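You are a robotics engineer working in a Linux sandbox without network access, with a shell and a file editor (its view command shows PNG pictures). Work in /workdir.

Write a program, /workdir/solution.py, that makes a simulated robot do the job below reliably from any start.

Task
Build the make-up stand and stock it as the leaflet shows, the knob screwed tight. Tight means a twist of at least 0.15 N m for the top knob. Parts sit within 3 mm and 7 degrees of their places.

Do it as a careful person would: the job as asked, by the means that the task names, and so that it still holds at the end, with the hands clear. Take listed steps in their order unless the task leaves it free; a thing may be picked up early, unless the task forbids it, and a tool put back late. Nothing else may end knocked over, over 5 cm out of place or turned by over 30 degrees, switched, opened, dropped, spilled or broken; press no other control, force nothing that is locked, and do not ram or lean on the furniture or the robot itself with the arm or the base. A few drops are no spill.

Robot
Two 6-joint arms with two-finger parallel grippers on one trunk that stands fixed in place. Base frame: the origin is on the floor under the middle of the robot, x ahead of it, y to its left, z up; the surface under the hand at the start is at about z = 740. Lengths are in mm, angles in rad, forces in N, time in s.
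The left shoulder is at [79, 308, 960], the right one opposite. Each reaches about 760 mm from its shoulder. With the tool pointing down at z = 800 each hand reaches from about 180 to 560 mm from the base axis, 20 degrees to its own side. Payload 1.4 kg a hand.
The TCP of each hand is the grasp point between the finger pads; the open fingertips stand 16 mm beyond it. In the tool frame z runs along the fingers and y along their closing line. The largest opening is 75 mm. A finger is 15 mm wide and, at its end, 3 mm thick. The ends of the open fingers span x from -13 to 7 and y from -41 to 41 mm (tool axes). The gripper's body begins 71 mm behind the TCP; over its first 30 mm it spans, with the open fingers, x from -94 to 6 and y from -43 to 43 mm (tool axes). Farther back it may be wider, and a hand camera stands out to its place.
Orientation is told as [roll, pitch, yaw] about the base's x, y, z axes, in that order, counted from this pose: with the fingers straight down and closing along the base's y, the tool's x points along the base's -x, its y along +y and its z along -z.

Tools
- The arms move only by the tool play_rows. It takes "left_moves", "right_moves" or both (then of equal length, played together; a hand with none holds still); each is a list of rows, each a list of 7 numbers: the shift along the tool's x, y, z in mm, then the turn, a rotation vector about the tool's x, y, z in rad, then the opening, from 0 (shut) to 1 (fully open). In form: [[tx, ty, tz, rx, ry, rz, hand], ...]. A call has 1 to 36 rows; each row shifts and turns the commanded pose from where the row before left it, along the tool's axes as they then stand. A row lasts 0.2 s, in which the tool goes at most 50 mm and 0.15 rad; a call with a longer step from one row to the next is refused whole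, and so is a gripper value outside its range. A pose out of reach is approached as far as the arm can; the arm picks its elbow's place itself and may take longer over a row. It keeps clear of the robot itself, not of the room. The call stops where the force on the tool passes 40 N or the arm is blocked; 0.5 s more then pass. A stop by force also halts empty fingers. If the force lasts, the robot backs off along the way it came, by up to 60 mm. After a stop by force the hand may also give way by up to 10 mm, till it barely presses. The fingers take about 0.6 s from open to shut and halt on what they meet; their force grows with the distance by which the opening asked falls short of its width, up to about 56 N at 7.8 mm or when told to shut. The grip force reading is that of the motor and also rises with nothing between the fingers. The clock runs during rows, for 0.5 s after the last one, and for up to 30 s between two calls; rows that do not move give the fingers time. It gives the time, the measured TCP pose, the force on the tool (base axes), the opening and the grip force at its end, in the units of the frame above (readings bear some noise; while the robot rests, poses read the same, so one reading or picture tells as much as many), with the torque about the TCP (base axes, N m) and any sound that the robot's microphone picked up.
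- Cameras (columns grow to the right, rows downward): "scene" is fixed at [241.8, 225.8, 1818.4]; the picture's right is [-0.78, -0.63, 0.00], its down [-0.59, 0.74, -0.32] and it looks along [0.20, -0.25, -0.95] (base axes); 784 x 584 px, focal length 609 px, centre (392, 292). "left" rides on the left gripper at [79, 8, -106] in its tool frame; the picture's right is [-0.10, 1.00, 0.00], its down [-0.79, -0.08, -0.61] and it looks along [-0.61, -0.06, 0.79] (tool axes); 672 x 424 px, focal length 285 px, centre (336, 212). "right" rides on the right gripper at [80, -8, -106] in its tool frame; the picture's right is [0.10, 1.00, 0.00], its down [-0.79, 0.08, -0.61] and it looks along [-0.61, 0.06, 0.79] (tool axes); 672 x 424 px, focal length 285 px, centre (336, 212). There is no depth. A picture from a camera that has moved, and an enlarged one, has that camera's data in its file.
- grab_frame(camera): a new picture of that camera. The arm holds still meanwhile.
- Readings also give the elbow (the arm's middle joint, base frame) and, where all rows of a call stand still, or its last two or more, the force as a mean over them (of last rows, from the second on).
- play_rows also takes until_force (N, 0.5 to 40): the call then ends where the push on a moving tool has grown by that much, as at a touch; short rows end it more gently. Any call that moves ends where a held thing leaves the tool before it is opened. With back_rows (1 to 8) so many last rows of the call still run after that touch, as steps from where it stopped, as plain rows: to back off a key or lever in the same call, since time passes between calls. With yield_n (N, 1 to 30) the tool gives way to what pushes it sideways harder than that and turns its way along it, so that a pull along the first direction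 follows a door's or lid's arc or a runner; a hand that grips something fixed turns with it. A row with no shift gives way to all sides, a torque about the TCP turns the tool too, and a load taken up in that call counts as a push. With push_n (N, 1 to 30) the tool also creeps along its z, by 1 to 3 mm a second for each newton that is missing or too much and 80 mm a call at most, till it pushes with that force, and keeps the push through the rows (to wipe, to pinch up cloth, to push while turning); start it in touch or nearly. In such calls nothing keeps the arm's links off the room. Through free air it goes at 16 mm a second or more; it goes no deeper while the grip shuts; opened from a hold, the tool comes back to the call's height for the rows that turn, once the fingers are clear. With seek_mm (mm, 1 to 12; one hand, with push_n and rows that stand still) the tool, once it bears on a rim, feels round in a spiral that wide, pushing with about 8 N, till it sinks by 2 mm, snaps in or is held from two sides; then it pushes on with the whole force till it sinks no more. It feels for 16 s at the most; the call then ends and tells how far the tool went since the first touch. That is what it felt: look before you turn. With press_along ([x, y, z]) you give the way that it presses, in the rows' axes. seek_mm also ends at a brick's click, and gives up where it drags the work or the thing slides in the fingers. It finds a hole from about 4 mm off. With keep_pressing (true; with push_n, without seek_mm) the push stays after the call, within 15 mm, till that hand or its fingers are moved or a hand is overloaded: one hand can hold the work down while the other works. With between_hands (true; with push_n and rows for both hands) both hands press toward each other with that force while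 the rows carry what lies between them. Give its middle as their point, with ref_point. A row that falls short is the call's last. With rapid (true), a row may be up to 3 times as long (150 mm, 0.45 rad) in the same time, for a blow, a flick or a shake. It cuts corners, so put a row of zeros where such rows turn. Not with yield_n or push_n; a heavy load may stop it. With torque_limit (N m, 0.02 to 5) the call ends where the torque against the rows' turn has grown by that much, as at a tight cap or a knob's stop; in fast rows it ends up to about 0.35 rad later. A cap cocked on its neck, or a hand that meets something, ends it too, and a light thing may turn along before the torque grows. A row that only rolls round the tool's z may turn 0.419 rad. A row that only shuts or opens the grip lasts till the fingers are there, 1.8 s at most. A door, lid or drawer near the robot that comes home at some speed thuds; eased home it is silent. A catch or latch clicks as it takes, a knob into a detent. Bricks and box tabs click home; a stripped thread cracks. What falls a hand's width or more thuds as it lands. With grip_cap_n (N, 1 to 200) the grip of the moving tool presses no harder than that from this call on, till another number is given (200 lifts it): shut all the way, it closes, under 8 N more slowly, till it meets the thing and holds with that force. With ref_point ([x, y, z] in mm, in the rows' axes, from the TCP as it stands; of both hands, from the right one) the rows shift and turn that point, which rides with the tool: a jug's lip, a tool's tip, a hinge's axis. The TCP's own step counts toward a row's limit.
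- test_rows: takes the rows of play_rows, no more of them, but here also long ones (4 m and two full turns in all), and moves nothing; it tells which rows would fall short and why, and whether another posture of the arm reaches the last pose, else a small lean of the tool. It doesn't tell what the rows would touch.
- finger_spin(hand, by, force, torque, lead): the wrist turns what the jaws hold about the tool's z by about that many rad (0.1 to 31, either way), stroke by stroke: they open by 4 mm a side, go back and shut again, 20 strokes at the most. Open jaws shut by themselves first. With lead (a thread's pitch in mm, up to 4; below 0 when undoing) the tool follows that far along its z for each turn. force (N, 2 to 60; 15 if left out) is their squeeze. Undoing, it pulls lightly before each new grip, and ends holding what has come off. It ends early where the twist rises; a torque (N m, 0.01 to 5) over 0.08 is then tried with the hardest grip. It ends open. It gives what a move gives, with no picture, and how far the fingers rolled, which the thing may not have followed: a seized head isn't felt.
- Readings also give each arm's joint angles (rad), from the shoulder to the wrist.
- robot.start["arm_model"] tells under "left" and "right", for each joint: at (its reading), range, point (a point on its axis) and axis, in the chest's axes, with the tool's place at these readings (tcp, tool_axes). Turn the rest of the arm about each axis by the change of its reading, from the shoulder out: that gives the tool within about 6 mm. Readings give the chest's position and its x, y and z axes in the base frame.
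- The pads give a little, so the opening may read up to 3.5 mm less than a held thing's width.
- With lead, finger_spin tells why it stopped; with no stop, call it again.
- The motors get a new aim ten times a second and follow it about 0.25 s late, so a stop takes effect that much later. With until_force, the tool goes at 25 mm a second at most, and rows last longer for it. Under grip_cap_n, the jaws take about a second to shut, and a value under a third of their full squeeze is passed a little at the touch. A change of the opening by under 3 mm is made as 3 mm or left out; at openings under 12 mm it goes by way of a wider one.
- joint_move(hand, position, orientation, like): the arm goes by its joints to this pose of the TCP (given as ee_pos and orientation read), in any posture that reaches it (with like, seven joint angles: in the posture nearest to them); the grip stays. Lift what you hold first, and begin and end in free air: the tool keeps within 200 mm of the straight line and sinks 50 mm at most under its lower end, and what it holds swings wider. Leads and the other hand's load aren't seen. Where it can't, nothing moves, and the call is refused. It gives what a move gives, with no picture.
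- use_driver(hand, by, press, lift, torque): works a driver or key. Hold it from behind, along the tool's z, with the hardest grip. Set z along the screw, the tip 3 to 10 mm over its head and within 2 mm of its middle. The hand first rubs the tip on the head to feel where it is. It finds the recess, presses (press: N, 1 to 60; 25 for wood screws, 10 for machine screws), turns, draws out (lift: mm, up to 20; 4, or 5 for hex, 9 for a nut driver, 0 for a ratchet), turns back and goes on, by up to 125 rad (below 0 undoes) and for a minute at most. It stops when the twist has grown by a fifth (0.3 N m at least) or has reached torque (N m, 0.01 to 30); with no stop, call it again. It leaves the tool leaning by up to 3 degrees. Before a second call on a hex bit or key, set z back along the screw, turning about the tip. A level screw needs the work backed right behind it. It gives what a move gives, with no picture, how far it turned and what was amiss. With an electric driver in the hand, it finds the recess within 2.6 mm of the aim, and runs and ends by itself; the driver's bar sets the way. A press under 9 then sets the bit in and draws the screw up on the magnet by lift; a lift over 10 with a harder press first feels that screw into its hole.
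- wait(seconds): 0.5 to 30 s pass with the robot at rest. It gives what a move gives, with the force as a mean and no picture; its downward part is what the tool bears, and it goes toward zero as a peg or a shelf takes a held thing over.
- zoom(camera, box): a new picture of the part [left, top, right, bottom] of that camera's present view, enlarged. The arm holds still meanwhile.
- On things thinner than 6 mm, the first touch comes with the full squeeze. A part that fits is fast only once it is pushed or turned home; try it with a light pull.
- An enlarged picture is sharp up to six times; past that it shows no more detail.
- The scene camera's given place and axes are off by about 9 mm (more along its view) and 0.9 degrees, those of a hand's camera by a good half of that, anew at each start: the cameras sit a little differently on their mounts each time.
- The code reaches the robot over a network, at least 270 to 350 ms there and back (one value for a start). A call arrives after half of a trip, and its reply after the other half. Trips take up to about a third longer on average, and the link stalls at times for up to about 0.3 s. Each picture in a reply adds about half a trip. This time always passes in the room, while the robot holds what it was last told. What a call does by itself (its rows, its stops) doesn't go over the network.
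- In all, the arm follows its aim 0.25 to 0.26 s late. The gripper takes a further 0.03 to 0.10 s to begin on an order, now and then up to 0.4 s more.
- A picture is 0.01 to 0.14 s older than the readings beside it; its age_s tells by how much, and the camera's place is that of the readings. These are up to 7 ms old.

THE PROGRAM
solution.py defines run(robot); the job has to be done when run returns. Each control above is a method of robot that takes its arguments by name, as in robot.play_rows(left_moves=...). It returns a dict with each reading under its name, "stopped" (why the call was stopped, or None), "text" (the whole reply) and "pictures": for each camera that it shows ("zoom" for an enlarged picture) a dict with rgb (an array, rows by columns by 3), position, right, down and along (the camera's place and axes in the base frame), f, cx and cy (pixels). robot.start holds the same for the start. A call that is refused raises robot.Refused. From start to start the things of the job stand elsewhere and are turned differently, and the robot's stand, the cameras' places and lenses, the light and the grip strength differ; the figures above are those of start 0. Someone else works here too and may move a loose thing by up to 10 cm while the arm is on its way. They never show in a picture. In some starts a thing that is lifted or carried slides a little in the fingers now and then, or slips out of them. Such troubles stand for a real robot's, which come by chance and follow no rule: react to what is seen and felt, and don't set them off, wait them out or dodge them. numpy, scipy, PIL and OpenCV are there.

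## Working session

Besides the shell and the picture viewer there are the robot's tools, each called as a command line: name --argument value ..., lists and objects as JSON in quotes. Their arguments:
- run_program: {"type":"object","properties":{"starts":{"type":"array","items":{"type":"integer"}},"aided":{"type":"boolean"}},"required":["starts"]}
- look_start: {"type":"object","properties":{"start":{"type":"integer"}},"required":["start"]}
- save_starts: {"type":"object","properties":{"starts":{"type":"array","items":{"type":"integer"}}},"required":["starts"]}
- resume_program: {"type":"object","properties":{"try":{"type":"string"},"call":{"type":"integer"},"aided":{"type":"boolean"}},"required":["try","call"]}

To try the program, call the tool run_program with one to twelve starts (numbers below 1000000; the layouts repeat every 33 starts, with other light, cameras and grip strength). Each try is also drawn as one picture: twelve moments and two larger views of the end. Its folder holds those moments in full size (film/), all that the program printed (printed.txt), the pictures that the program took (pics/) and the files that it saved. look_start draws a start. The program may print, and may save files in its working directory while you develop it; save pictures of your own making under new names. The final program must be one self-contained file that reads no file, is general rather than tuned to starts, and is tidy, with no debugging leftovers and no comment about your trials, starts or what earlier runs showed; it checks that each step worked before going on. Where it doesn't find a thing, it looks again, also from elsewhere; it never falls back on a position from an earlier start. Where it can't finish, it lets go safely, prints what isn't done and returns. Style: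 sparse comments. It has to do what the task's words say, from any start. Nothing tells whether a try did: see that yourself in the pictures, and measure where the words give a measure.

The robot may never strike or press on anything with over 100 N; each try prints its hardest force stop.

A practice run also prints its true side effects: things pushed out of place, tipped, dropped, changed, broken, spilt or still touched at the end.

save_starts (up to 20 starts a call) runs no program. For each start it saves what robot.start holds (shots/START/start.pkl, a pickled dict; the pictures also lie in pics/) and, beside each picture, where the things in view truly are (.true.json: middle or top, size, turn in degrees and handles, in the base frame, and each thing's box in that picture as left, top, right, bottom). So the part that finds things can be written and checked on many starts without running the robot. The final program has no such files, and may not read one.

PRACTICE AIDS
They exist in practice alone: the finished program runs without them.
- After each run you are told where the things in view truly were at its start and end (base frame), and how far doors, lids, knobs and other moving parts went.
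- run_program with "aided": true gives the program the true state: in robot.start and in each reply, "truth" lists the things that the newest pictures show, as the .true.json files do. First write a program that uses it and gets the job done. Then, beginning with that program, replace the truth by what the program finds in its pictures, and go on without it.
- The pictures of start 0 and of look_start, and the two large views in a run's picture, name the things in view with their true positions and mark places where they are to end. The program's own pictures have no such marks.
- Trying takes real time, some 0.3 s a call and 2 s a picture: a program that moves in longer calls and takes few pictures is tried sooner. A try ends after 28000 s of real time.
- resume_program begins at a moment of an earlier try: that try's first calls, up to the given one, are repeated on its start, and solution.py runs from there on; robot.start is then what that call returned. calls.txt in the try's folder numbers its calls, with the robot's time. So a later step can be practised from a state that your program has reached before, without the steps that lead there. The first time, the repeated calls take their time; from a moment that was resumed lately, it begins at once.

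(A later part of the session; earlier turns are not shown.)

View /workdir/tmp/m.png

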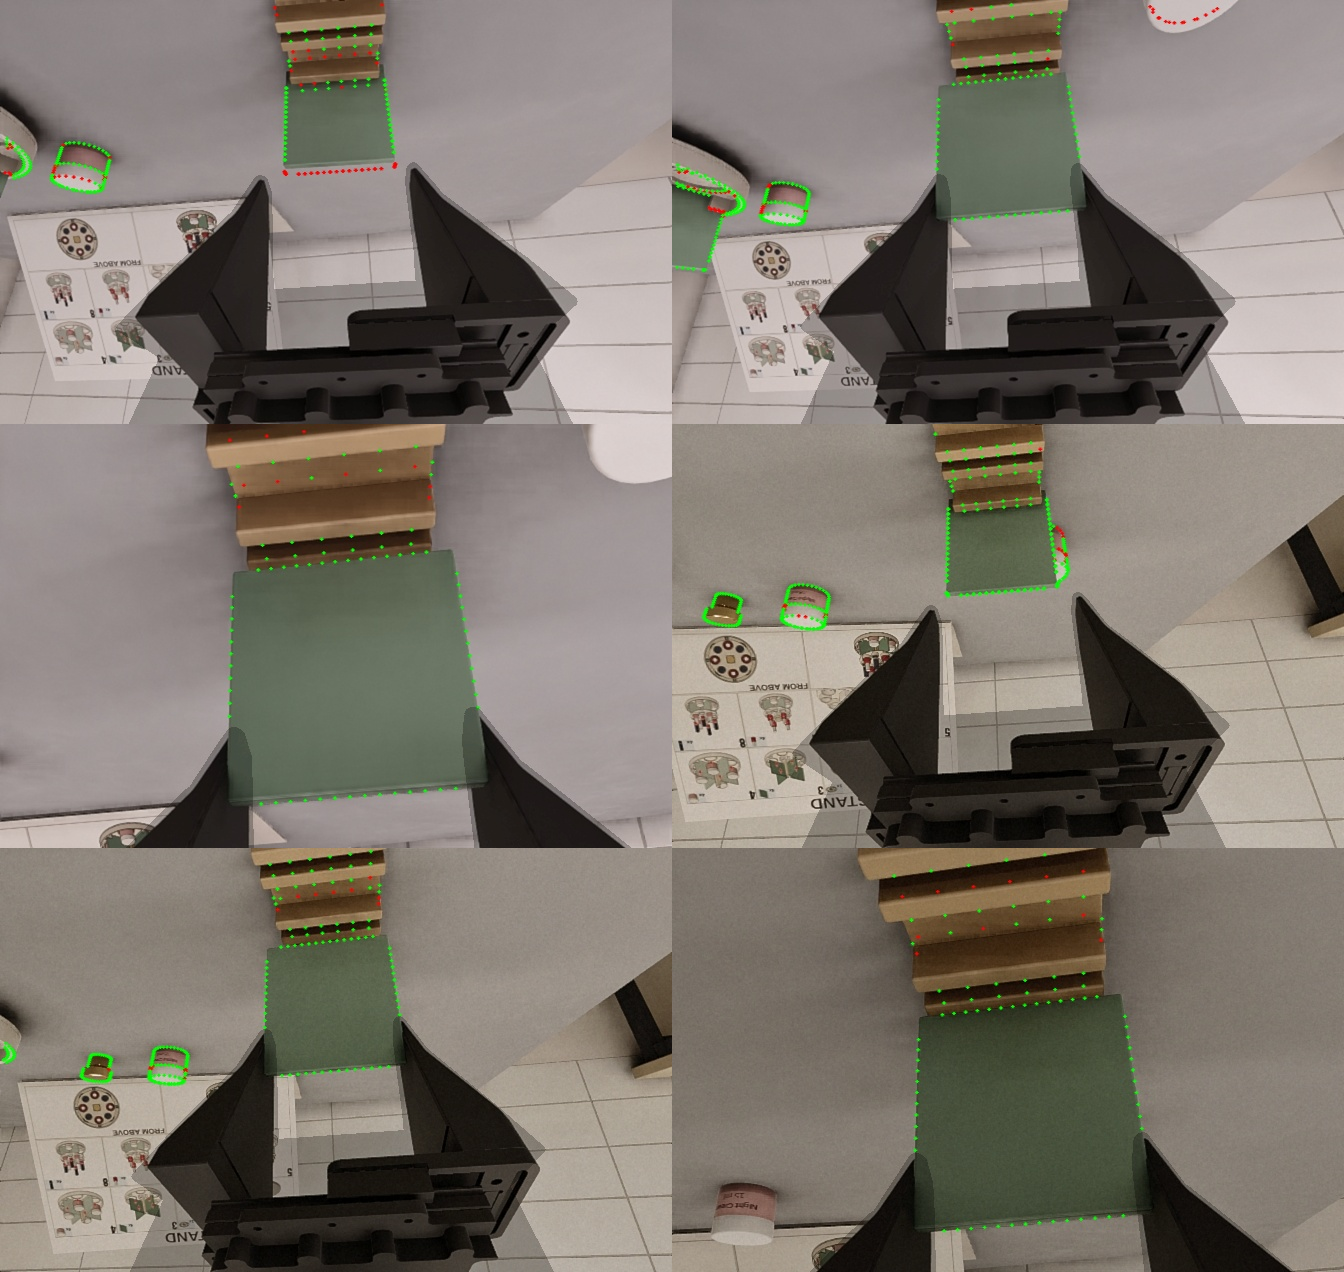

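```bash
cd /workdir; wc -l src/*.py; cat solution.py; ls runs | tail -20
```

```text
    97 src/arm.py
    36 src/dev.py
    13 src/draw.py
   649 src/job.py
   145 src/kin.py
   439 src/plan.py
    81 src/rig.py
   208 src/shapes.py
   427 src/vis.py
   487 src/world.py
    35 src/x1.py
  2617 total
import sys;sys.path.insert(0,'/workdir/src')
from rig import *
def body(j):
    j.build();j.finish()
def run(robot): start(robot,body)
024_start19
025_start14
026_start14
027_start14
028_start14
029_start14
030_start14
031_start14
032_start15
032_start16
032_start18
032_start47
033_start10
033_start11
033_start17
033_start2
033_start3
033_start5
033_start7
033_start9
```

```bash
cd /workdir; cat src/job.py
```

```text
from arm import *

ORDER = ["large tier", "panel", "jar", "small tier", "knob", "varnish", "lipstick"]
TOLERANCE = {"jar": 1.5, "varnish": 1.4, "lipstick": 1.0, "knob": 1.1, "panel": 1.3}
NUDGED = np.array([0.6, 0.6, 0, 0, 0, 0.006])
SLIP = np.array([0.8, 0.2, 0.8, 0.008, 0.03, 0.008])
KNOB_GAP = 52


class DeadEnd(Trouble):
    pass


class Fitting:
    """Brings a held thing down into a seat, and watches both with the hand's camera."""

    def __init__(self, job, arm, thing, seat, rest):
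        self.job, self.world, self.arm, self.thing, self.seat, self.rest = job, job.world, arm, thing, seat, rest
        self.bias = TIPPED if seat.tipped else pose()

    def aim(self, height, x=0.0, y=0.0, turn=0.0):
        return self.seat.pose() @ pose(rz(turn), (x, y, height)) @ self.bias @ self.rest @ inv(self.thing.T)

    def miss(self):
        return offset(self.seat.pose(), self.thing.pose() @ inv(self.bias @ self.rest))

    def height(self):
        return self.miss()[2]

    def off_line(self):
        """Sideways miss, tilt and, where it matters, the turn, in mm."""
        x, shape = self.miss(), self.thing.shape
        return max(norm(x[:2]), abs(x[5]) * 35 if shape.period else 0, norm(x[3:5]) * 25)

    def look(self, whole=False):
        thing, parent = self.thing, self.seat.parent
        if not self.job.holds(self.arm):
            raise Trouble("it slipped out")
        around = np.vstack([apply(thing.pose(), thing.shape.skin * 1.15), apply(self.seat.pose(), CUBE * (40, 40, 12))])
        view = self.world.picture(self.arm.name, None if whole else around)
        near = [t for t in self.world.things if parent and t.rides(parent.root()) and t.shape.bounds[0] > 60]
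        seen = self.world.look(view, None if whole else [thing] + near)
        self.job.say("look", thing in seen, any(t in seen for t in near), self.miss()[:3], np.degrees(self.miss()[3:]))
        return any(t in seen for t in near)

    def look_again(self):
        """After a touch both may have moved a little."""
        self.thing.loosen(SLIP, inv(self.thing.T))
        if self.seat.parent:
            self.seat.parent.root().loosen(NUDGED)
        self.look()

    def line_up(self, top):
        """The joints stick, so each correction is made by coming down anew."""
        for k, more in enumerate((0, 0, 0, 0.1, 0.2, 0.4, 0.7, 1.2)):
            tolerance = more + (TOLERANCE.get(self.thing.kind, 0.8) if self.seat.parent else 4)
            self.arm.trim(1.0 if k < 2 else 0.55)
            self.arm.slide(self.aim(top + 14), self.aim(top + 5), pace=5, still=2)
            if self.off_line() < tolerance + 0.7 or k == 1:
                self.look()
                if self.off_line() < tolerance and self.height() > top + 1:
                    return

    def sink(self, height, lag, free):
        """Goes down till the thing is below a height; False if it is held up."""
        for extra in (3, 6.5):
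            self.arm.slide(self.aim(height - lag - extra), pace=3, still=1)
            self.look_again()
            if self.height() < height:
                return True
            if self.arm.push > free + 4:
                break
        return False

    def stir(self, height):
        """Feels about for the opening in widening circles."""
        a = np.linspace(0, 5 * np.pi, 26)
        turn = 3 * DEG * np.sin(1.7 * a) * bool(self.thing.shape.period)
        self.arm.slide(*(self.aim(height, r * np.cos(b), r * np.sin(b), t) for r, b, t in zip(1.5 + a / 5, a, turn)),
                       self.aim(height), pace=14)

    def tap(self, top, lag):
        """Feels for a panel's slot, lifting a little between the tries."""
        shift = np.zeros(2)
        for across in (0, 1, -1, 0):
            height, before = min(self.height(), top) - lag, shift
            shift = shift + (0, across) - (0.6, 0.8) * self.miss()[:2]
            self.arm.slide(self.aim(height + 2.5, *before), self.aim(height + 2.5, *shift), self.aim(height - 4.5, *shift), pace=2.5, still=1)
            self.job.say("feel", shift, self.miss()[:3])
            if self.height() < top - 4:
                return

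    def wedge(self, lag):
        """A tipped panel has its outer corner in. Pushed against the rim, its inner one clears the hub."""
        shift = np.zeros(2)
        for across in (0, 0, 0.7, -1.4):
            if self.height() < 6.5:
                break
            shift += np.clip(3.5 - self.miss()[0], 0, 4), across - 0.5 * self.miss()[1]
            self.arm.slide(self.aim(self.height() - lag - 1, *shift), self.aim(2 - lag, *shift), pace=2.5, still=1)
            self.look_again()
            self.job.say("wedge", shift)
            if self.height() > self.seat.mouth - 3:
                break
        return self.height() < 6.5

    def enter(self, top):
        for attempt in range(5):
            self.line_up(top)
            lag, free, past = np.clip(self.height() - top - 5, -3, 3), self.arm.push, max(top - 5, 2)
            inside = self.sink(past, lag, free)
            if not inside and (attempt or self.thing.shape.period):
                self.job.say("blocked")
                if self.thing.kind == "panel":
                    self.tap(top, lag)
                else:
                    self.stir(top - 4 - lag)
                self.look_again()
                inside = self.height() < past + 2.5 and self.sink(past, lag, free)
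            if inside and (not self.seat.tipped or self.wedge(lag)):
                return
            self.job.say("again")
            self.arm.slide(self.aim(top + 14), self.aim(top + 7), pace=5, still=1)
        raise Trouble("it does not go in")

    def thread(self):
        """Sets the knob on its stud and turns it till the thread has it."""
        for attempt in range(4):
            self.line_up(self.seat.mouth)
            low = 6 - np.clip(self.height() - self.seat.mouth - 5, -3, 3)
            self.arm.slide(self.aim(low + 1), pace=3, still=1)
            if attempt:
                self.stir(low + 1)
            self.arm.slide(*(self.aim(low, turn=a) for a in FIRST_TURN), pace=14, still=1)
            self.look_again()
            if self.height() < 9.7:
                return
            self.job.say("blocked")
            self.arm.slide(*(self.aim(low + 3, turn=a) for a in FIRST_TURN[::-1]), self.aim(low + 3), pace=14)
            self.arm.slide(self.aim(self.seat.mouth + 14), self.aim(self.seat.mouth + 7), pace=5, still=1)
        raise Trouble("it does not go on")

    def lower(self):
        """A tier held by its rim jams when it tips toward the hand, so it is tipped slightly away."""
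        free, step, jams = self.arm.push, 10, 0
        reach = (self.rest @ inv(self.thing.T))[:3, 3] * (1, 1, 0)
        self.bias = pose(expm(np.cross(reach, UP) / 86 * 0.8 * DEG * (norm(reach) > 60)))
        while self.height() > 13:
            height = max(self.height() - step, 7)
            self.arm.slide(self.aim(height), pace=3)
            step = 16
            if self.height() > 50 or self.arm.push > free + 3:
                self.look_again()
            if self.height() > min(height + 6, height + step - 2) or self.arm.push > free + 6:
                step, jams = 8, jams + 1
                self.job.say("jam")
                if jams > 5:
                    raise Trouble("it sticks")
                for _ in range(2):
                    self.arm.slide(self.aim(self.height() + 3), pace=3, still=1)
                    self.look_again()
        self.bias = pose()
        for height in (-1.5, -4):
            if self.height() > 1 and self.arm.push < free + 5:
                self.arm.slide(self.aim(height), pace=3, still=1)
        if self.height() > 3:
            self.look_again()
        if self.height() > 6:
            raise Trouble("it does not go down")


class Screwing:
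    """Turns the knob in strokes. It is tight when it drags the whole stand round, which takes about 0.3 N m."""

    def __init__(self, job):
        self.job, self.world = job, job.world
        self.knob, self.tier, self.base = (job.world.one(kind) for kind in ("knob", "small tier", "base"))
        choices = [(job.plan.sweep(self.knob, name, grasp), name, grasp) for name in SIDE for grasp in GRASPS["knob"]]
        self.angles, name, self.grasp = max(choices, key=lambda c: min(len(c[0]), 37) + 4 * c[2].merit - 99 * (len(c[0]) < 8))
        if len(self.angles) < 8:
            raise Trouble("no hand can turn the knob")
        self.arm, self.pace = job.arms[name], 42 + 6 * max(self.grasp.merit, -3)

    def height(self):
        return self.knob.within(self.base)[0][2, 3] - 120

    def aim(self, angle, down=0.0):
        return pose(rz(angle), apply(self.base.pose(), (120 + self.height() - down) * UP)) @ self.grasp.T

    def look(self, turn):
        """Gives the angle by which the stand has gone round clockwise."""
        before = heading(self.base.pose())
        self.base.loosen((1.5, 1.5, 0, 0, 0, turn))
        self.knob.loosen((0.1, 0.1, 0.6, 0, 0, 0))
        self.world.look(self.world.picture(self.arm.name, apply(self.tier.pose(), CUBE * (70, 70, 30) + 30 * UP)), [self.tier, self.knob])
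        self.job.say("knob h %.2f" % self.height(), self.base.pose()[:2, 3], "%.1f" % np.degrees(heading(self.base.pose())), "twist", self.arm.twist)
        return wrap(before - heading(self.base.pose()), QUARTER)

    def stroke(self):
        """Near the end it goes in short parts. True if the stand came along."""
        arm, angles, dragged = self.arm, self.angles, 0.0
        arm.trim(0.4)
        arm.slide(self.aim(angles[0]), still=1)
        arm.grip(0)
        if not 24 < arm.hand.gap < 32:
            raise Trouble("the grip on the knob is amiss")
        if self.height() > 2.6:
            arm.slide(*(self.aim(a, 1) for a in angles[::2]), pace=self.pace)
            return False
        for part in np.array_split(angles, len(angles) // 5):
            arm.slide(*(self.aim(a, 1.5) for a in part), pace=self.pace)
            if arm.twist > 0.17 or dragged > 4 * DEG:
                dragged += self.look(0.2)
            if dragged > 14 * DEG or arm.twist > 0.65 and self.height() < 1.6:
                return True
        return False

    def run(self):
        arm, job, heights = self.arm, self.job, []
        job.go(arm, backed(self.aim(self.angles[0]), SHORT_BACK), KNOB_GAP)
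        self.world.look(self.world.picture(arm.name))
        arm.trim()
        arm.slide(self.aim(self.angles[0]), pace=8, still=2)
        self.look(0.01)
        while len(heights) < 16 or self.height() < heights[-16] - 0.8:
            job.mark()
            heights.append(self.height())
            if self.knob.missed > 1:
                self.world.lose(self.knob)
                raise Trouble("the knob is gone")
            tight = self.stroke()
            arm.grip(KNOB_GAP)
            if not tight:
                arm.slide(*(self.aim(a) for a in self.angles[::-2]), pace=self.pace + 5, still=2)
                tight = abs(self.look(0.25)) > 20 * DEG
            if tight:
                arm.withdraw(backed(arm.pose(), SHORT_BACK), 9)
                arm.synced = False
                self.look(0.05)
                if self.height() < 3:
                    return
                break
        raise Trouble("the knob does not go down")


class Job:
    def __init__(self, robot):
        self.world = World(robot)
        self.plan = Planner(self.world)
        self.arms = {name: Arm(self.world, name) for name in SIDE}
        self.rests = {name: self.resting_places(name) for name in SIDE}
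        self.busy, self.seats, self.examined, self.tight = set(SIDE), {}, [], False

    def say(self, *words):
        pass

    def mark(self):
        pass

    def resting_places(self, name):
        """Poses beside the table, first those that hide least of it from the fixed camera."""
        eye, s = self.world.eyes["scene"].pose()[:3, 3], SIDE[name]
        rays = np.mgrid[300:760:50, -500:501:50, 770:771].reshape(3, -1).T - eye
        rays /= norm(rays)[:, None]

        def hidden(T):
            pts, radii = link_balls(forward(name, solve(name, T)[0]))
            along = rays @ (pts - eye).T
            return (((pts - eye) ** 2).sum(1) - along ** 2 < (radii + 10) ** 2).any(1).sum()

        return sorted((pose(tool_axes(s * a, 0), shoulder(name) + rz(s * a) @ (r, 0, 30))
                       for r in (230, 280) for a in np.array([45, 65, 85, 105]) * DEG if r * np.sin(a) < 265), key=hidden)

    def held(self, arm):
        return [t for t in self.world.things if t.rides(arm.hand.tool)]

    def holds(self, arm):
        return bool(self.held(arm)) and arm.hand.gap > max(arm.grasp.width - 12, 1.5)

    def load(self, arm):
        return np.vstack([np.zeros((0, 3))] + [apply(t.within(arm.hand.tool)[0], t.shape.skin) for t in self.held(arm)])

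    def go(self, arm, T, gap=None, short=False):
        """Takes the hand through free air to T, with the other one out of the way."""
        for name in self.busy - {arm.name}:
            self.park(self.arms[name])
        self.busy.add(arm.name)
        self.fly(arm, T, gap, short)

    def fly(self, arm, T, gap=None, short=False):
        """With short, it stops before the way gets narrow."""
        arm.sync()
        held, load = self.held(arm), self.load(arm)
        widest = round(max(arm.hand.gap, gap or 0))
        goal, margin = solve(arm.name, T)
        way = self.plan.route(arm.name, solve(arm.name, arm.pose())[0], goal, widest, held, load) if margin > -0.06 else None
        if way is None:
            raise Trouble("no free way")
        clear = self.plan.room(arm.name, way, widest, held, load)
        end = max(np.flatnonzero(clear > 14), default=0) + 1 if short else len(way)
        arm.lead = np.zeros(6)
        arm.gap = arm.gap if gap is None else float(np.clip(gap, 0, 75))
        if end > 1:
            arm.follow(way[:end], clear[:end])

    def park(self, arm):
        if arm.name in self.busy:
            self.fly(arm, self.rests[arm.name][0])
            self.busy.discard(arm.name)

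    def overlook(self, name, point, height, gap=12, side=0.0):
        """Brings the hand's camera this high above a point, to look at it from behind or from a side; False if it can't."""
        arm, out = self.arms[name], rz(side) @ (point - shoulder(name)) * (1, 1, 0)
        for lean in np.array([15, 28, 40, 50]) * DEG:
            T = pose(tool_axes(np.arctan2(out[1], out[0]), lean))
            eye = point + height * (UP - np.tan(lean + 0.38) * out / norm(out))
            T[:3, 3] = eye - (T @ arm.hand.eye.T)[:3, 3]
            q, margin = solve(name, T)
            if margin > 0.1 and self.plan.room(name, q[None], gap)[0] > 35:
                with suppress(Trouble):
                    self.go(arm, T, gap)
                    return True
        return False

    def inspect(self, name, point, height):
        """Looks at a part of the table for whatever is missing."""
        world = self.world
< truncated lines 328-346 >
...f len(sights) < 3 and any(self.overlook(name, place, height, 75, side) for height in (190, 250)):
                    world.look(world.picture(name))
                    view = world.picture(name, place + CUBE * (thing.size() + 12))
                    for spot in world.clues(view, thing, place)[:1]:
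                        sights.insert(0, (view, view.eye.pose()))
                        poses = [T for _, T in best[:5]] + world.guesses(view, thing, spot)
                        best = sorted((world.agreement(thing, T, sights) for T in poses), key=lambda b: -b[0])
                        self.say("examine", *("%.2f/%.0f" % (s, np.degrees(tilt(T))) for s, T in best[:8]))
                    if not best or best[0][0] < 0.2:
                        return
                    place = apply(best[0][1], STAINS[thing.kind][1] * UP)
        if best and best[0][0] > 0.42:
            world.settle(view, thing, inv(view.eye.pose()) @ best[0][1], 0.03)
            self.say("found", thing.kind, thing.middle(), np.degrees(tilt(thing.pose())))
            any(self.claim(thing, seat) for seat in self.free_seats(thing.kind) + self.plan.stops(thing) if seat.parent)

    def claim(self, thing, seat):
        """Notes it if a thing sits in this seat."""
        up = np.clip(offset(seat.pose(), thing.pose())[2], 0, 8) if thing.kind == "knob" else 0
        goals = raised(seat.T, up) @ turns(thing.shape)
        x = offset(seat.parent.pose() @ goals, thing.pose())
        k = norm(x[:, 3:]).argmin()
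        if not (norm(x[k, :2]) < (8 if "tier" in thing.kind else 4) and abs(x[k, 2]) < 2.5 and norm(x[k, 3:5]) < 0.1 and abs(x[k, 5]) < 0.15):
            return False
        thing.attach(seat.parent)
        thing.constrain(seat.parent, goals[k], (0.5, 0.5, 0.4 + up / 2, 0.01, 0.01, 0.03 if thing.shape.period else 8))
        thing.seat = seat if seat in self.seats[thing.kind] else None
        return True

    def glance(self, arm, thing):
        around = apply(thing.pose(), thing.shape.skin * 1.2) + np.resize(CUBE, (100, 3)) * 12
        return self.world.look(self.world.picture(arm.name, around), [thing])

    def scan(self):
        for arm in self.arms.values():
            self.park(arm)
        self.world.scan_table()

    def search(self, everywhere=True):
        """Looks for what is missing with the hands' cameras: where it was last, then all over the table."""
        places, self.examined = [(*t.middle()[:2], TABLE) for t in self.world.things if t.lost], []
        for point in places + [(x, y, TABLE) for y in (380, 100, -100, -380) for x in (420, 600) if everywhere]:
            if set(self.world.missing()) - {"leaflet"}:
                any(self.inspect("left" if point[1] > 0 else "right", point, height) for height in (280, 200))

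    def survey(self):
        """Finds the things; each arm then looks at some of them, which tells how it truly stands."""
        world = self.world
        self.scan()
        for name, kind in (("right", "small tier"), ("left", "large tier")):
            for kind, y, height in ((kind, 220 * SIDE[name], 300), ("base", 0, 190)):
                known = world.all(kind)
                if self.inspect(name, known[0].middle() if known else (520, y, TABLE), height) and kind == "base" and world.all(kind):
                    self.glance(self.arms[name], world.one(kind))
        self.search()
        if not all(world.all(kind) for kind in ("base", "large tier", "small tier", "rack")):
            raise Trouble("parts of the stand are not to be found")
        self.plan.mark_ground()
        self.seats = {kind: seats(world, kind) for kind in ORDER}

    def take(self, move):
        world, arm, thing, grasp = self.world, self.arms[move.hand], move.thing, move.grasp
        hold, gap = inv(thing.pose()) @ move.pick, grasp.width + 2 * grasp.spare

        def aim(back):
            return backed(thing.pose() @ hold, back)

        self.go(arm, aim(BACK), gap)
        seen = world.look(world.picture(arm.name))
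        self.say("seen", thing in seen, offset(move.pick, aim(0))[:3])
        if thing.missed and not self.glance(arm, thing) and thing.root() not in seen:
            world.lose(thing.root())
            raise Trouble("it is gone")
        if thing.missed > 2:
            world.lose(thing)
            raise Trouble("it is gone")
        if norm(offset(move.pick, aim(0)) * (1, 1, 1, 90, 90, 90 if thing.shape.period else 0)) > 15 \
                or self.plan.hand_room(aim(np.array([0, 14, 30.0])), gap, [thing]).min() < 0:
            return False
        arm.trim()
        arm.slide(aim(30), pace=8, still=1)
        self.glance(arm, thing)
        if norm(arm.pose()[:3, 3] - aim(30)[:3, 3]) > 15:
            raise Trouble("it has moved")
        arm.trim()
        arm.slide(aim(0), pace=8, still=1)
        for _ in range(3):
            miss = offset(aim(0), arm.pose())
            self.say("at grasp", miss[:3], np.degrees(miss[3:]))
            if norm(miss * (0.8, 1.3, 0.8, 40, 20, 30 if thing.shape.period else 0)) < 2.4:
                break
            arm.trim(0.8)
            arm.slide(aim(11), aim(0), pace=6, still=2)
        before = offset(hold, inv(thing.pose()) @ arm.pose())
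        if norm(before[:3]) > 7:
            raise Trouble("the fingers are held up")
        arm.grip(0)
        self.say("gap", arm.hand.gap, "of", grasp.width)
        if not max(grasp.width - 4, 1.5) < arm.hand.gap < grasp.width + 3:
            arm.grip(gap)
            raise Trouble("the grip is amiss")
        thing.reset(arm.hand.tool, inv(nudge(hold, before * (1, 0, 1, 0, 1, 0))), np.zeros(6))
        thing.loosen((1.2, 0.5, 1.2, 0.02, 0.025, 0.02), inv(thing.T))
        thing.seat, arm.grasp = None, grasp._replace(T=hold)
        arm.withdraw(raised(arm.pose(), LIFT), 7)
        if thing.kind != "base":
            self.glance(arm, thing)
        return True

    def put(self, arm, thing, seat):
        grasp = arm.grasp._replace(T=inv(thing.T))
        score = self.plan.places(thing, arm.name, grasp, seat)[1]
        if score.max() == -np.inf:
            score = self.plan.places(thing, arm.name, arm.grasp, seat)[1]
        if score.max() == -np.inf:
            raise Trouble("there is no room for the hand")
        fittings = [Fitting(self, arm, thing, seat, seat.rest @ turn) for turn in turns(thing.shape)]
        on_post = [f for f in fittings if "tier" in thing.kind and seat.parent and f.off_line() < 8 and f.height() < seat.mouth]
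        fitting = on_post[0] if on_post else fittings[score.argmax()]
        if not on_post:
            self.bring(fitting)
        try:
            self.fit(fitting)
        except Trouble:
            if self.holds(arm):
                arm.lead = np.zeros(6)
                arm.slide(raised(arm.pose(), max(seat.mouth + 2 * HOVER - fitting.height(), HOVER)), pace=4)
            raise
        self.let_go(arm, thing, seat)
        self.say("put", fitting.miss()[:3], np.degrees(fitting.miss()[3:]))
        self.confirm(arm, thing, seat)

    def confirm(self, arm, thing, seat):
        """Checks that a thing is where it was put; in doubt, from other sides."""
        def there():
            return not thing.missed and (not seat.parent or self.claim(thing, seat))

        for side in (None, 0.8, -0.8, 0.0) if seat.parent else (None,):
            if there():
                return
            if side is None or self.overlook(arm.name, thing.middle(), 200, 75, side):
                thing.loosen((1, 1, 1, 0.01, 0.01, 0.01))
                view = self.world.picture(arm.name, thing.root().middle() + CUBE * (thing.root().size() + 15))
                self.world.look(view, [t for t in self.world.things if t.rides(thing.root())])
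                self.say("confirm", offset(seat.pose(), thing.pose())[:3])
        if thing.missed:
            self.world.lose(thing)
        elif not there():
            thing.attach(None)

    def bring(self, fitting):
        arm, thing, height = fitting.arm, fitting.thing, fitting.seat.mouth + HOVER
        if "tier" in thing.kind and fitting.seat.parent:
            self.peek(arm, fitting)
        self.go(arm, fitting.aim(height), short=True)
        thing.loosen(SLIP, inv(thing.T))
        fitting.look(whole=True)
        if norm(fitting.miss()[:3] - height * UP) > 12:
            self.go(arm, fitting.aim(height))

    def fit(self, fitting):
        kind, seat = fitting.thing.kind, fitting.seat
        if not seat.parent:
            fitting.line_up(0)
        elif kind == "knob":
            return fitting.thread()
        else:
            for top in (seat.mouth, seat.mouth - 15) if "tier" in kind else (seat.mouth,):
                if fitting.height() > top - 12:
                    fitting.enter(top)
        fitting.lower()

    def peek(self, arm, fitting):
        """A tier will hide the stand, so the camera first looks past its rim."""
        tier, base, best = fitting.thing, fitting.seat.parent, []
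        hover = fitting.aim(fitting.seat.mouth + HOVER + 15)
        shown = base if tier.kind == "large tier" else self.world.one("large tier")
        for T in pose(None, rz(np.arange(12) * np.pi / 6) @ (115, 0, 0)) @ hover:
            (q, margin), V = solve(arm.name, T), inv(T @ arm.hand.eye.T)
            if margin > 0.05 and self.plan.room(arm.name, q[None], round(arm.hand.gap), [tier], self.load(arm))[0] > 20:
                edges = seen_edges(self.world.lenses[arm.name], shown.shape, V @ shown.pose(), [(tier.shape, V @ T @ tier.T, 3)])
                best.append((len(edges) - norm(T[:3, 3] - arm.pose()[:3, 3]) / 5, T))
        if best:
            self.go(arm, max(best, key=lambda b: b[0])[1])
            fitting.look(whole=True)

    def let_go(self, arm, thing, seat):
        thing.attach(seat.parent)
        arm.grip(self.plan.opening(arm.pose(), thing, arm.grasp))
        arm.withdraw(backed(arm.pose(), BACK), 9)
        thing.loosen((1, 1, 1.2, 0.02, 0.02, 0.02))
        if seat.parent:
            thing.root().loosen(2 * NUDGED)
        else:
            self.world.ground(thing)
        self.world.look(self.world.picture(arm.name), [t for t in self.world.things if t.rides(thing.root())])

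    def shift_stand(self, arm, base, seat):
        """Carries the stand by its post, just clear of the table."""
        start = raised(base.pose(), TABLE - base.pose()[2, 3])
        steps = glide(pose(rz(heading(start)), start[:3, 3]), seat.T, 8) @ inv(base.T)
        arm.trim()
        arm.slide(*raised(steps, 12), pace=12, still=1)
        arm.trim()
        arm.slide(raised(steps[-1], -1), pace=4)
        arm.lead = np.zeros(6)
        arm.slide(arm.pose(), pace=5, still=1)
        self.let_go(arm, base, seat)

    def set_down(self, arm):
        """Frees the hand: at a clear place if it can, else right where it is."""
        thing = self.held(arm)[0].root()
        stops = [] if thing.kind == "base" else self.plan.stops(thing) + self.plan.beds(thing) * (thing.kind in RESCUES)
        for stop in sorted(stops, key=lambda s: 20 * tilt(s.rest) - self.plan.places(thing, arm.name, arm.grasp, s)[1].max())[:2]:
            with suppress(Trouble):
                if self.holds(arm):
                    self.put(arm, thing, stop)
        if self.holds(arm):
            free = arm.push
            while apply(thing.pose(), thing.shape.skin)[:, 2].min() > TABLE + 1 and arm.push < free + 6 and self.holds(arm):
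                arm.slide(raised(arm.pose(), -4), pace=4, still=1)
            self.let_go(arm, thing, Seat(None, thing.pose(), 0))

    def free_hands(self):
        for arm in (self.arms[name] for name in sorted(self.busy)):
            with suppress(Trouble):
                if self.holds(arm):
                    self.set_down(arm)
            with suppress(Trouble):
                for thing in self.held(arm)[:1]:
                    self.world.lose(thing.root())
                gap = round(min(arm.hand.gap + 8, 75))
                if self.plan.hand_room(arm.pose()[None], gap, ())[0] < 15:
                    arm.grip(gap)
                    arm.withdraw(backed(arm.pose(), 40), 8)
                self.world.look(self.world.picture(arm.name))

    def recover(self):
        """Gets the hands free and clear after a mishap, and looks what has become of the things."""
        self.free_hands()
        with suppress(Trouble):
            self.search(False)
        with suppress(Trouble):
            self.scan()

    def step(self, kind):
        """Makes one move toward getting the things of a kind into their seats."""
        world = self.world
        world.watch_table()
        if any(t.missed > 1 and t.parent is None for t in world.things):
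            self.scan()
        things = [t for t in world.all(kind) if t.seat is None and not t.lost]
        if not things or any(t.lost for t in world.things):
            self.search()
            things = [t for t in world.all(kind) if t.seat is None and not t.lost]
        move = things and self.plan.next_move(things, self.free_seats(kind))
        if not move:
            raise DeadEnd("it is out of reach" if things else "it is not to be found")
        self.say("MOVE", move.thing.kind, move.thing.pose()[:2, 3], move.hand, "lean %.0f" % np.degrees(np.pi - tilt(move.grasp.T)),
                 "score %.0f" % move.score, "to", move.seat.pose()[:3, 3])
        self.plan.failed.append(move)
        if self.take(move):
            (self.shift_stand if move.thing.kind == "base" else self.put)(self.arms[move.hand], move.thing, move.seat)
        self.plan.failed.pop()

    def free_seats(self, kind):
        return [s for s in self.seats[kind] if all(t.seat is not s for t in self.world.things)]

    def done(self, kind):
        return bool(self.seats) and not self.free_seats(kind) and (self.tight or kind != "knob")

    def fill(self, kind):
        troubles = 0
        for _ in range(14 + 4 * len(self.seats[kind])):
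            if self.done(kind):
                return
            self.mark()
            try:
                if self.free_seats(kind):
                    self.step(kind)
                else:
                    Screwing(self).run()
                    self.tight = True
            except Exception as trouble:
                self.say("TROUBLE", trouble)
                self.recover()
                troubles += 3 if isinstance(trouble, DeadEnd) else 1
                if troubles > 7:
                    raise Trouble(f"{kind}: {trouble}")
        if not self.done(kind):
            raise Trouble(f"{kind}: it does not stay in its seat")

    def build(self):
        if not self.seats:
            self.survey()
        for kind in ORDER:
            self.fill(kind)

    def finish(self):
        for arm in self.arms.values():
            with suppress(Trouble):
                self.park(arm)
        undone = [kind for kind in ORDER if not self.done(kind)]
        print("Not done: " + ", ".join(undone) if undone else "The stand is built and stocked, and its knob is tight.")
```

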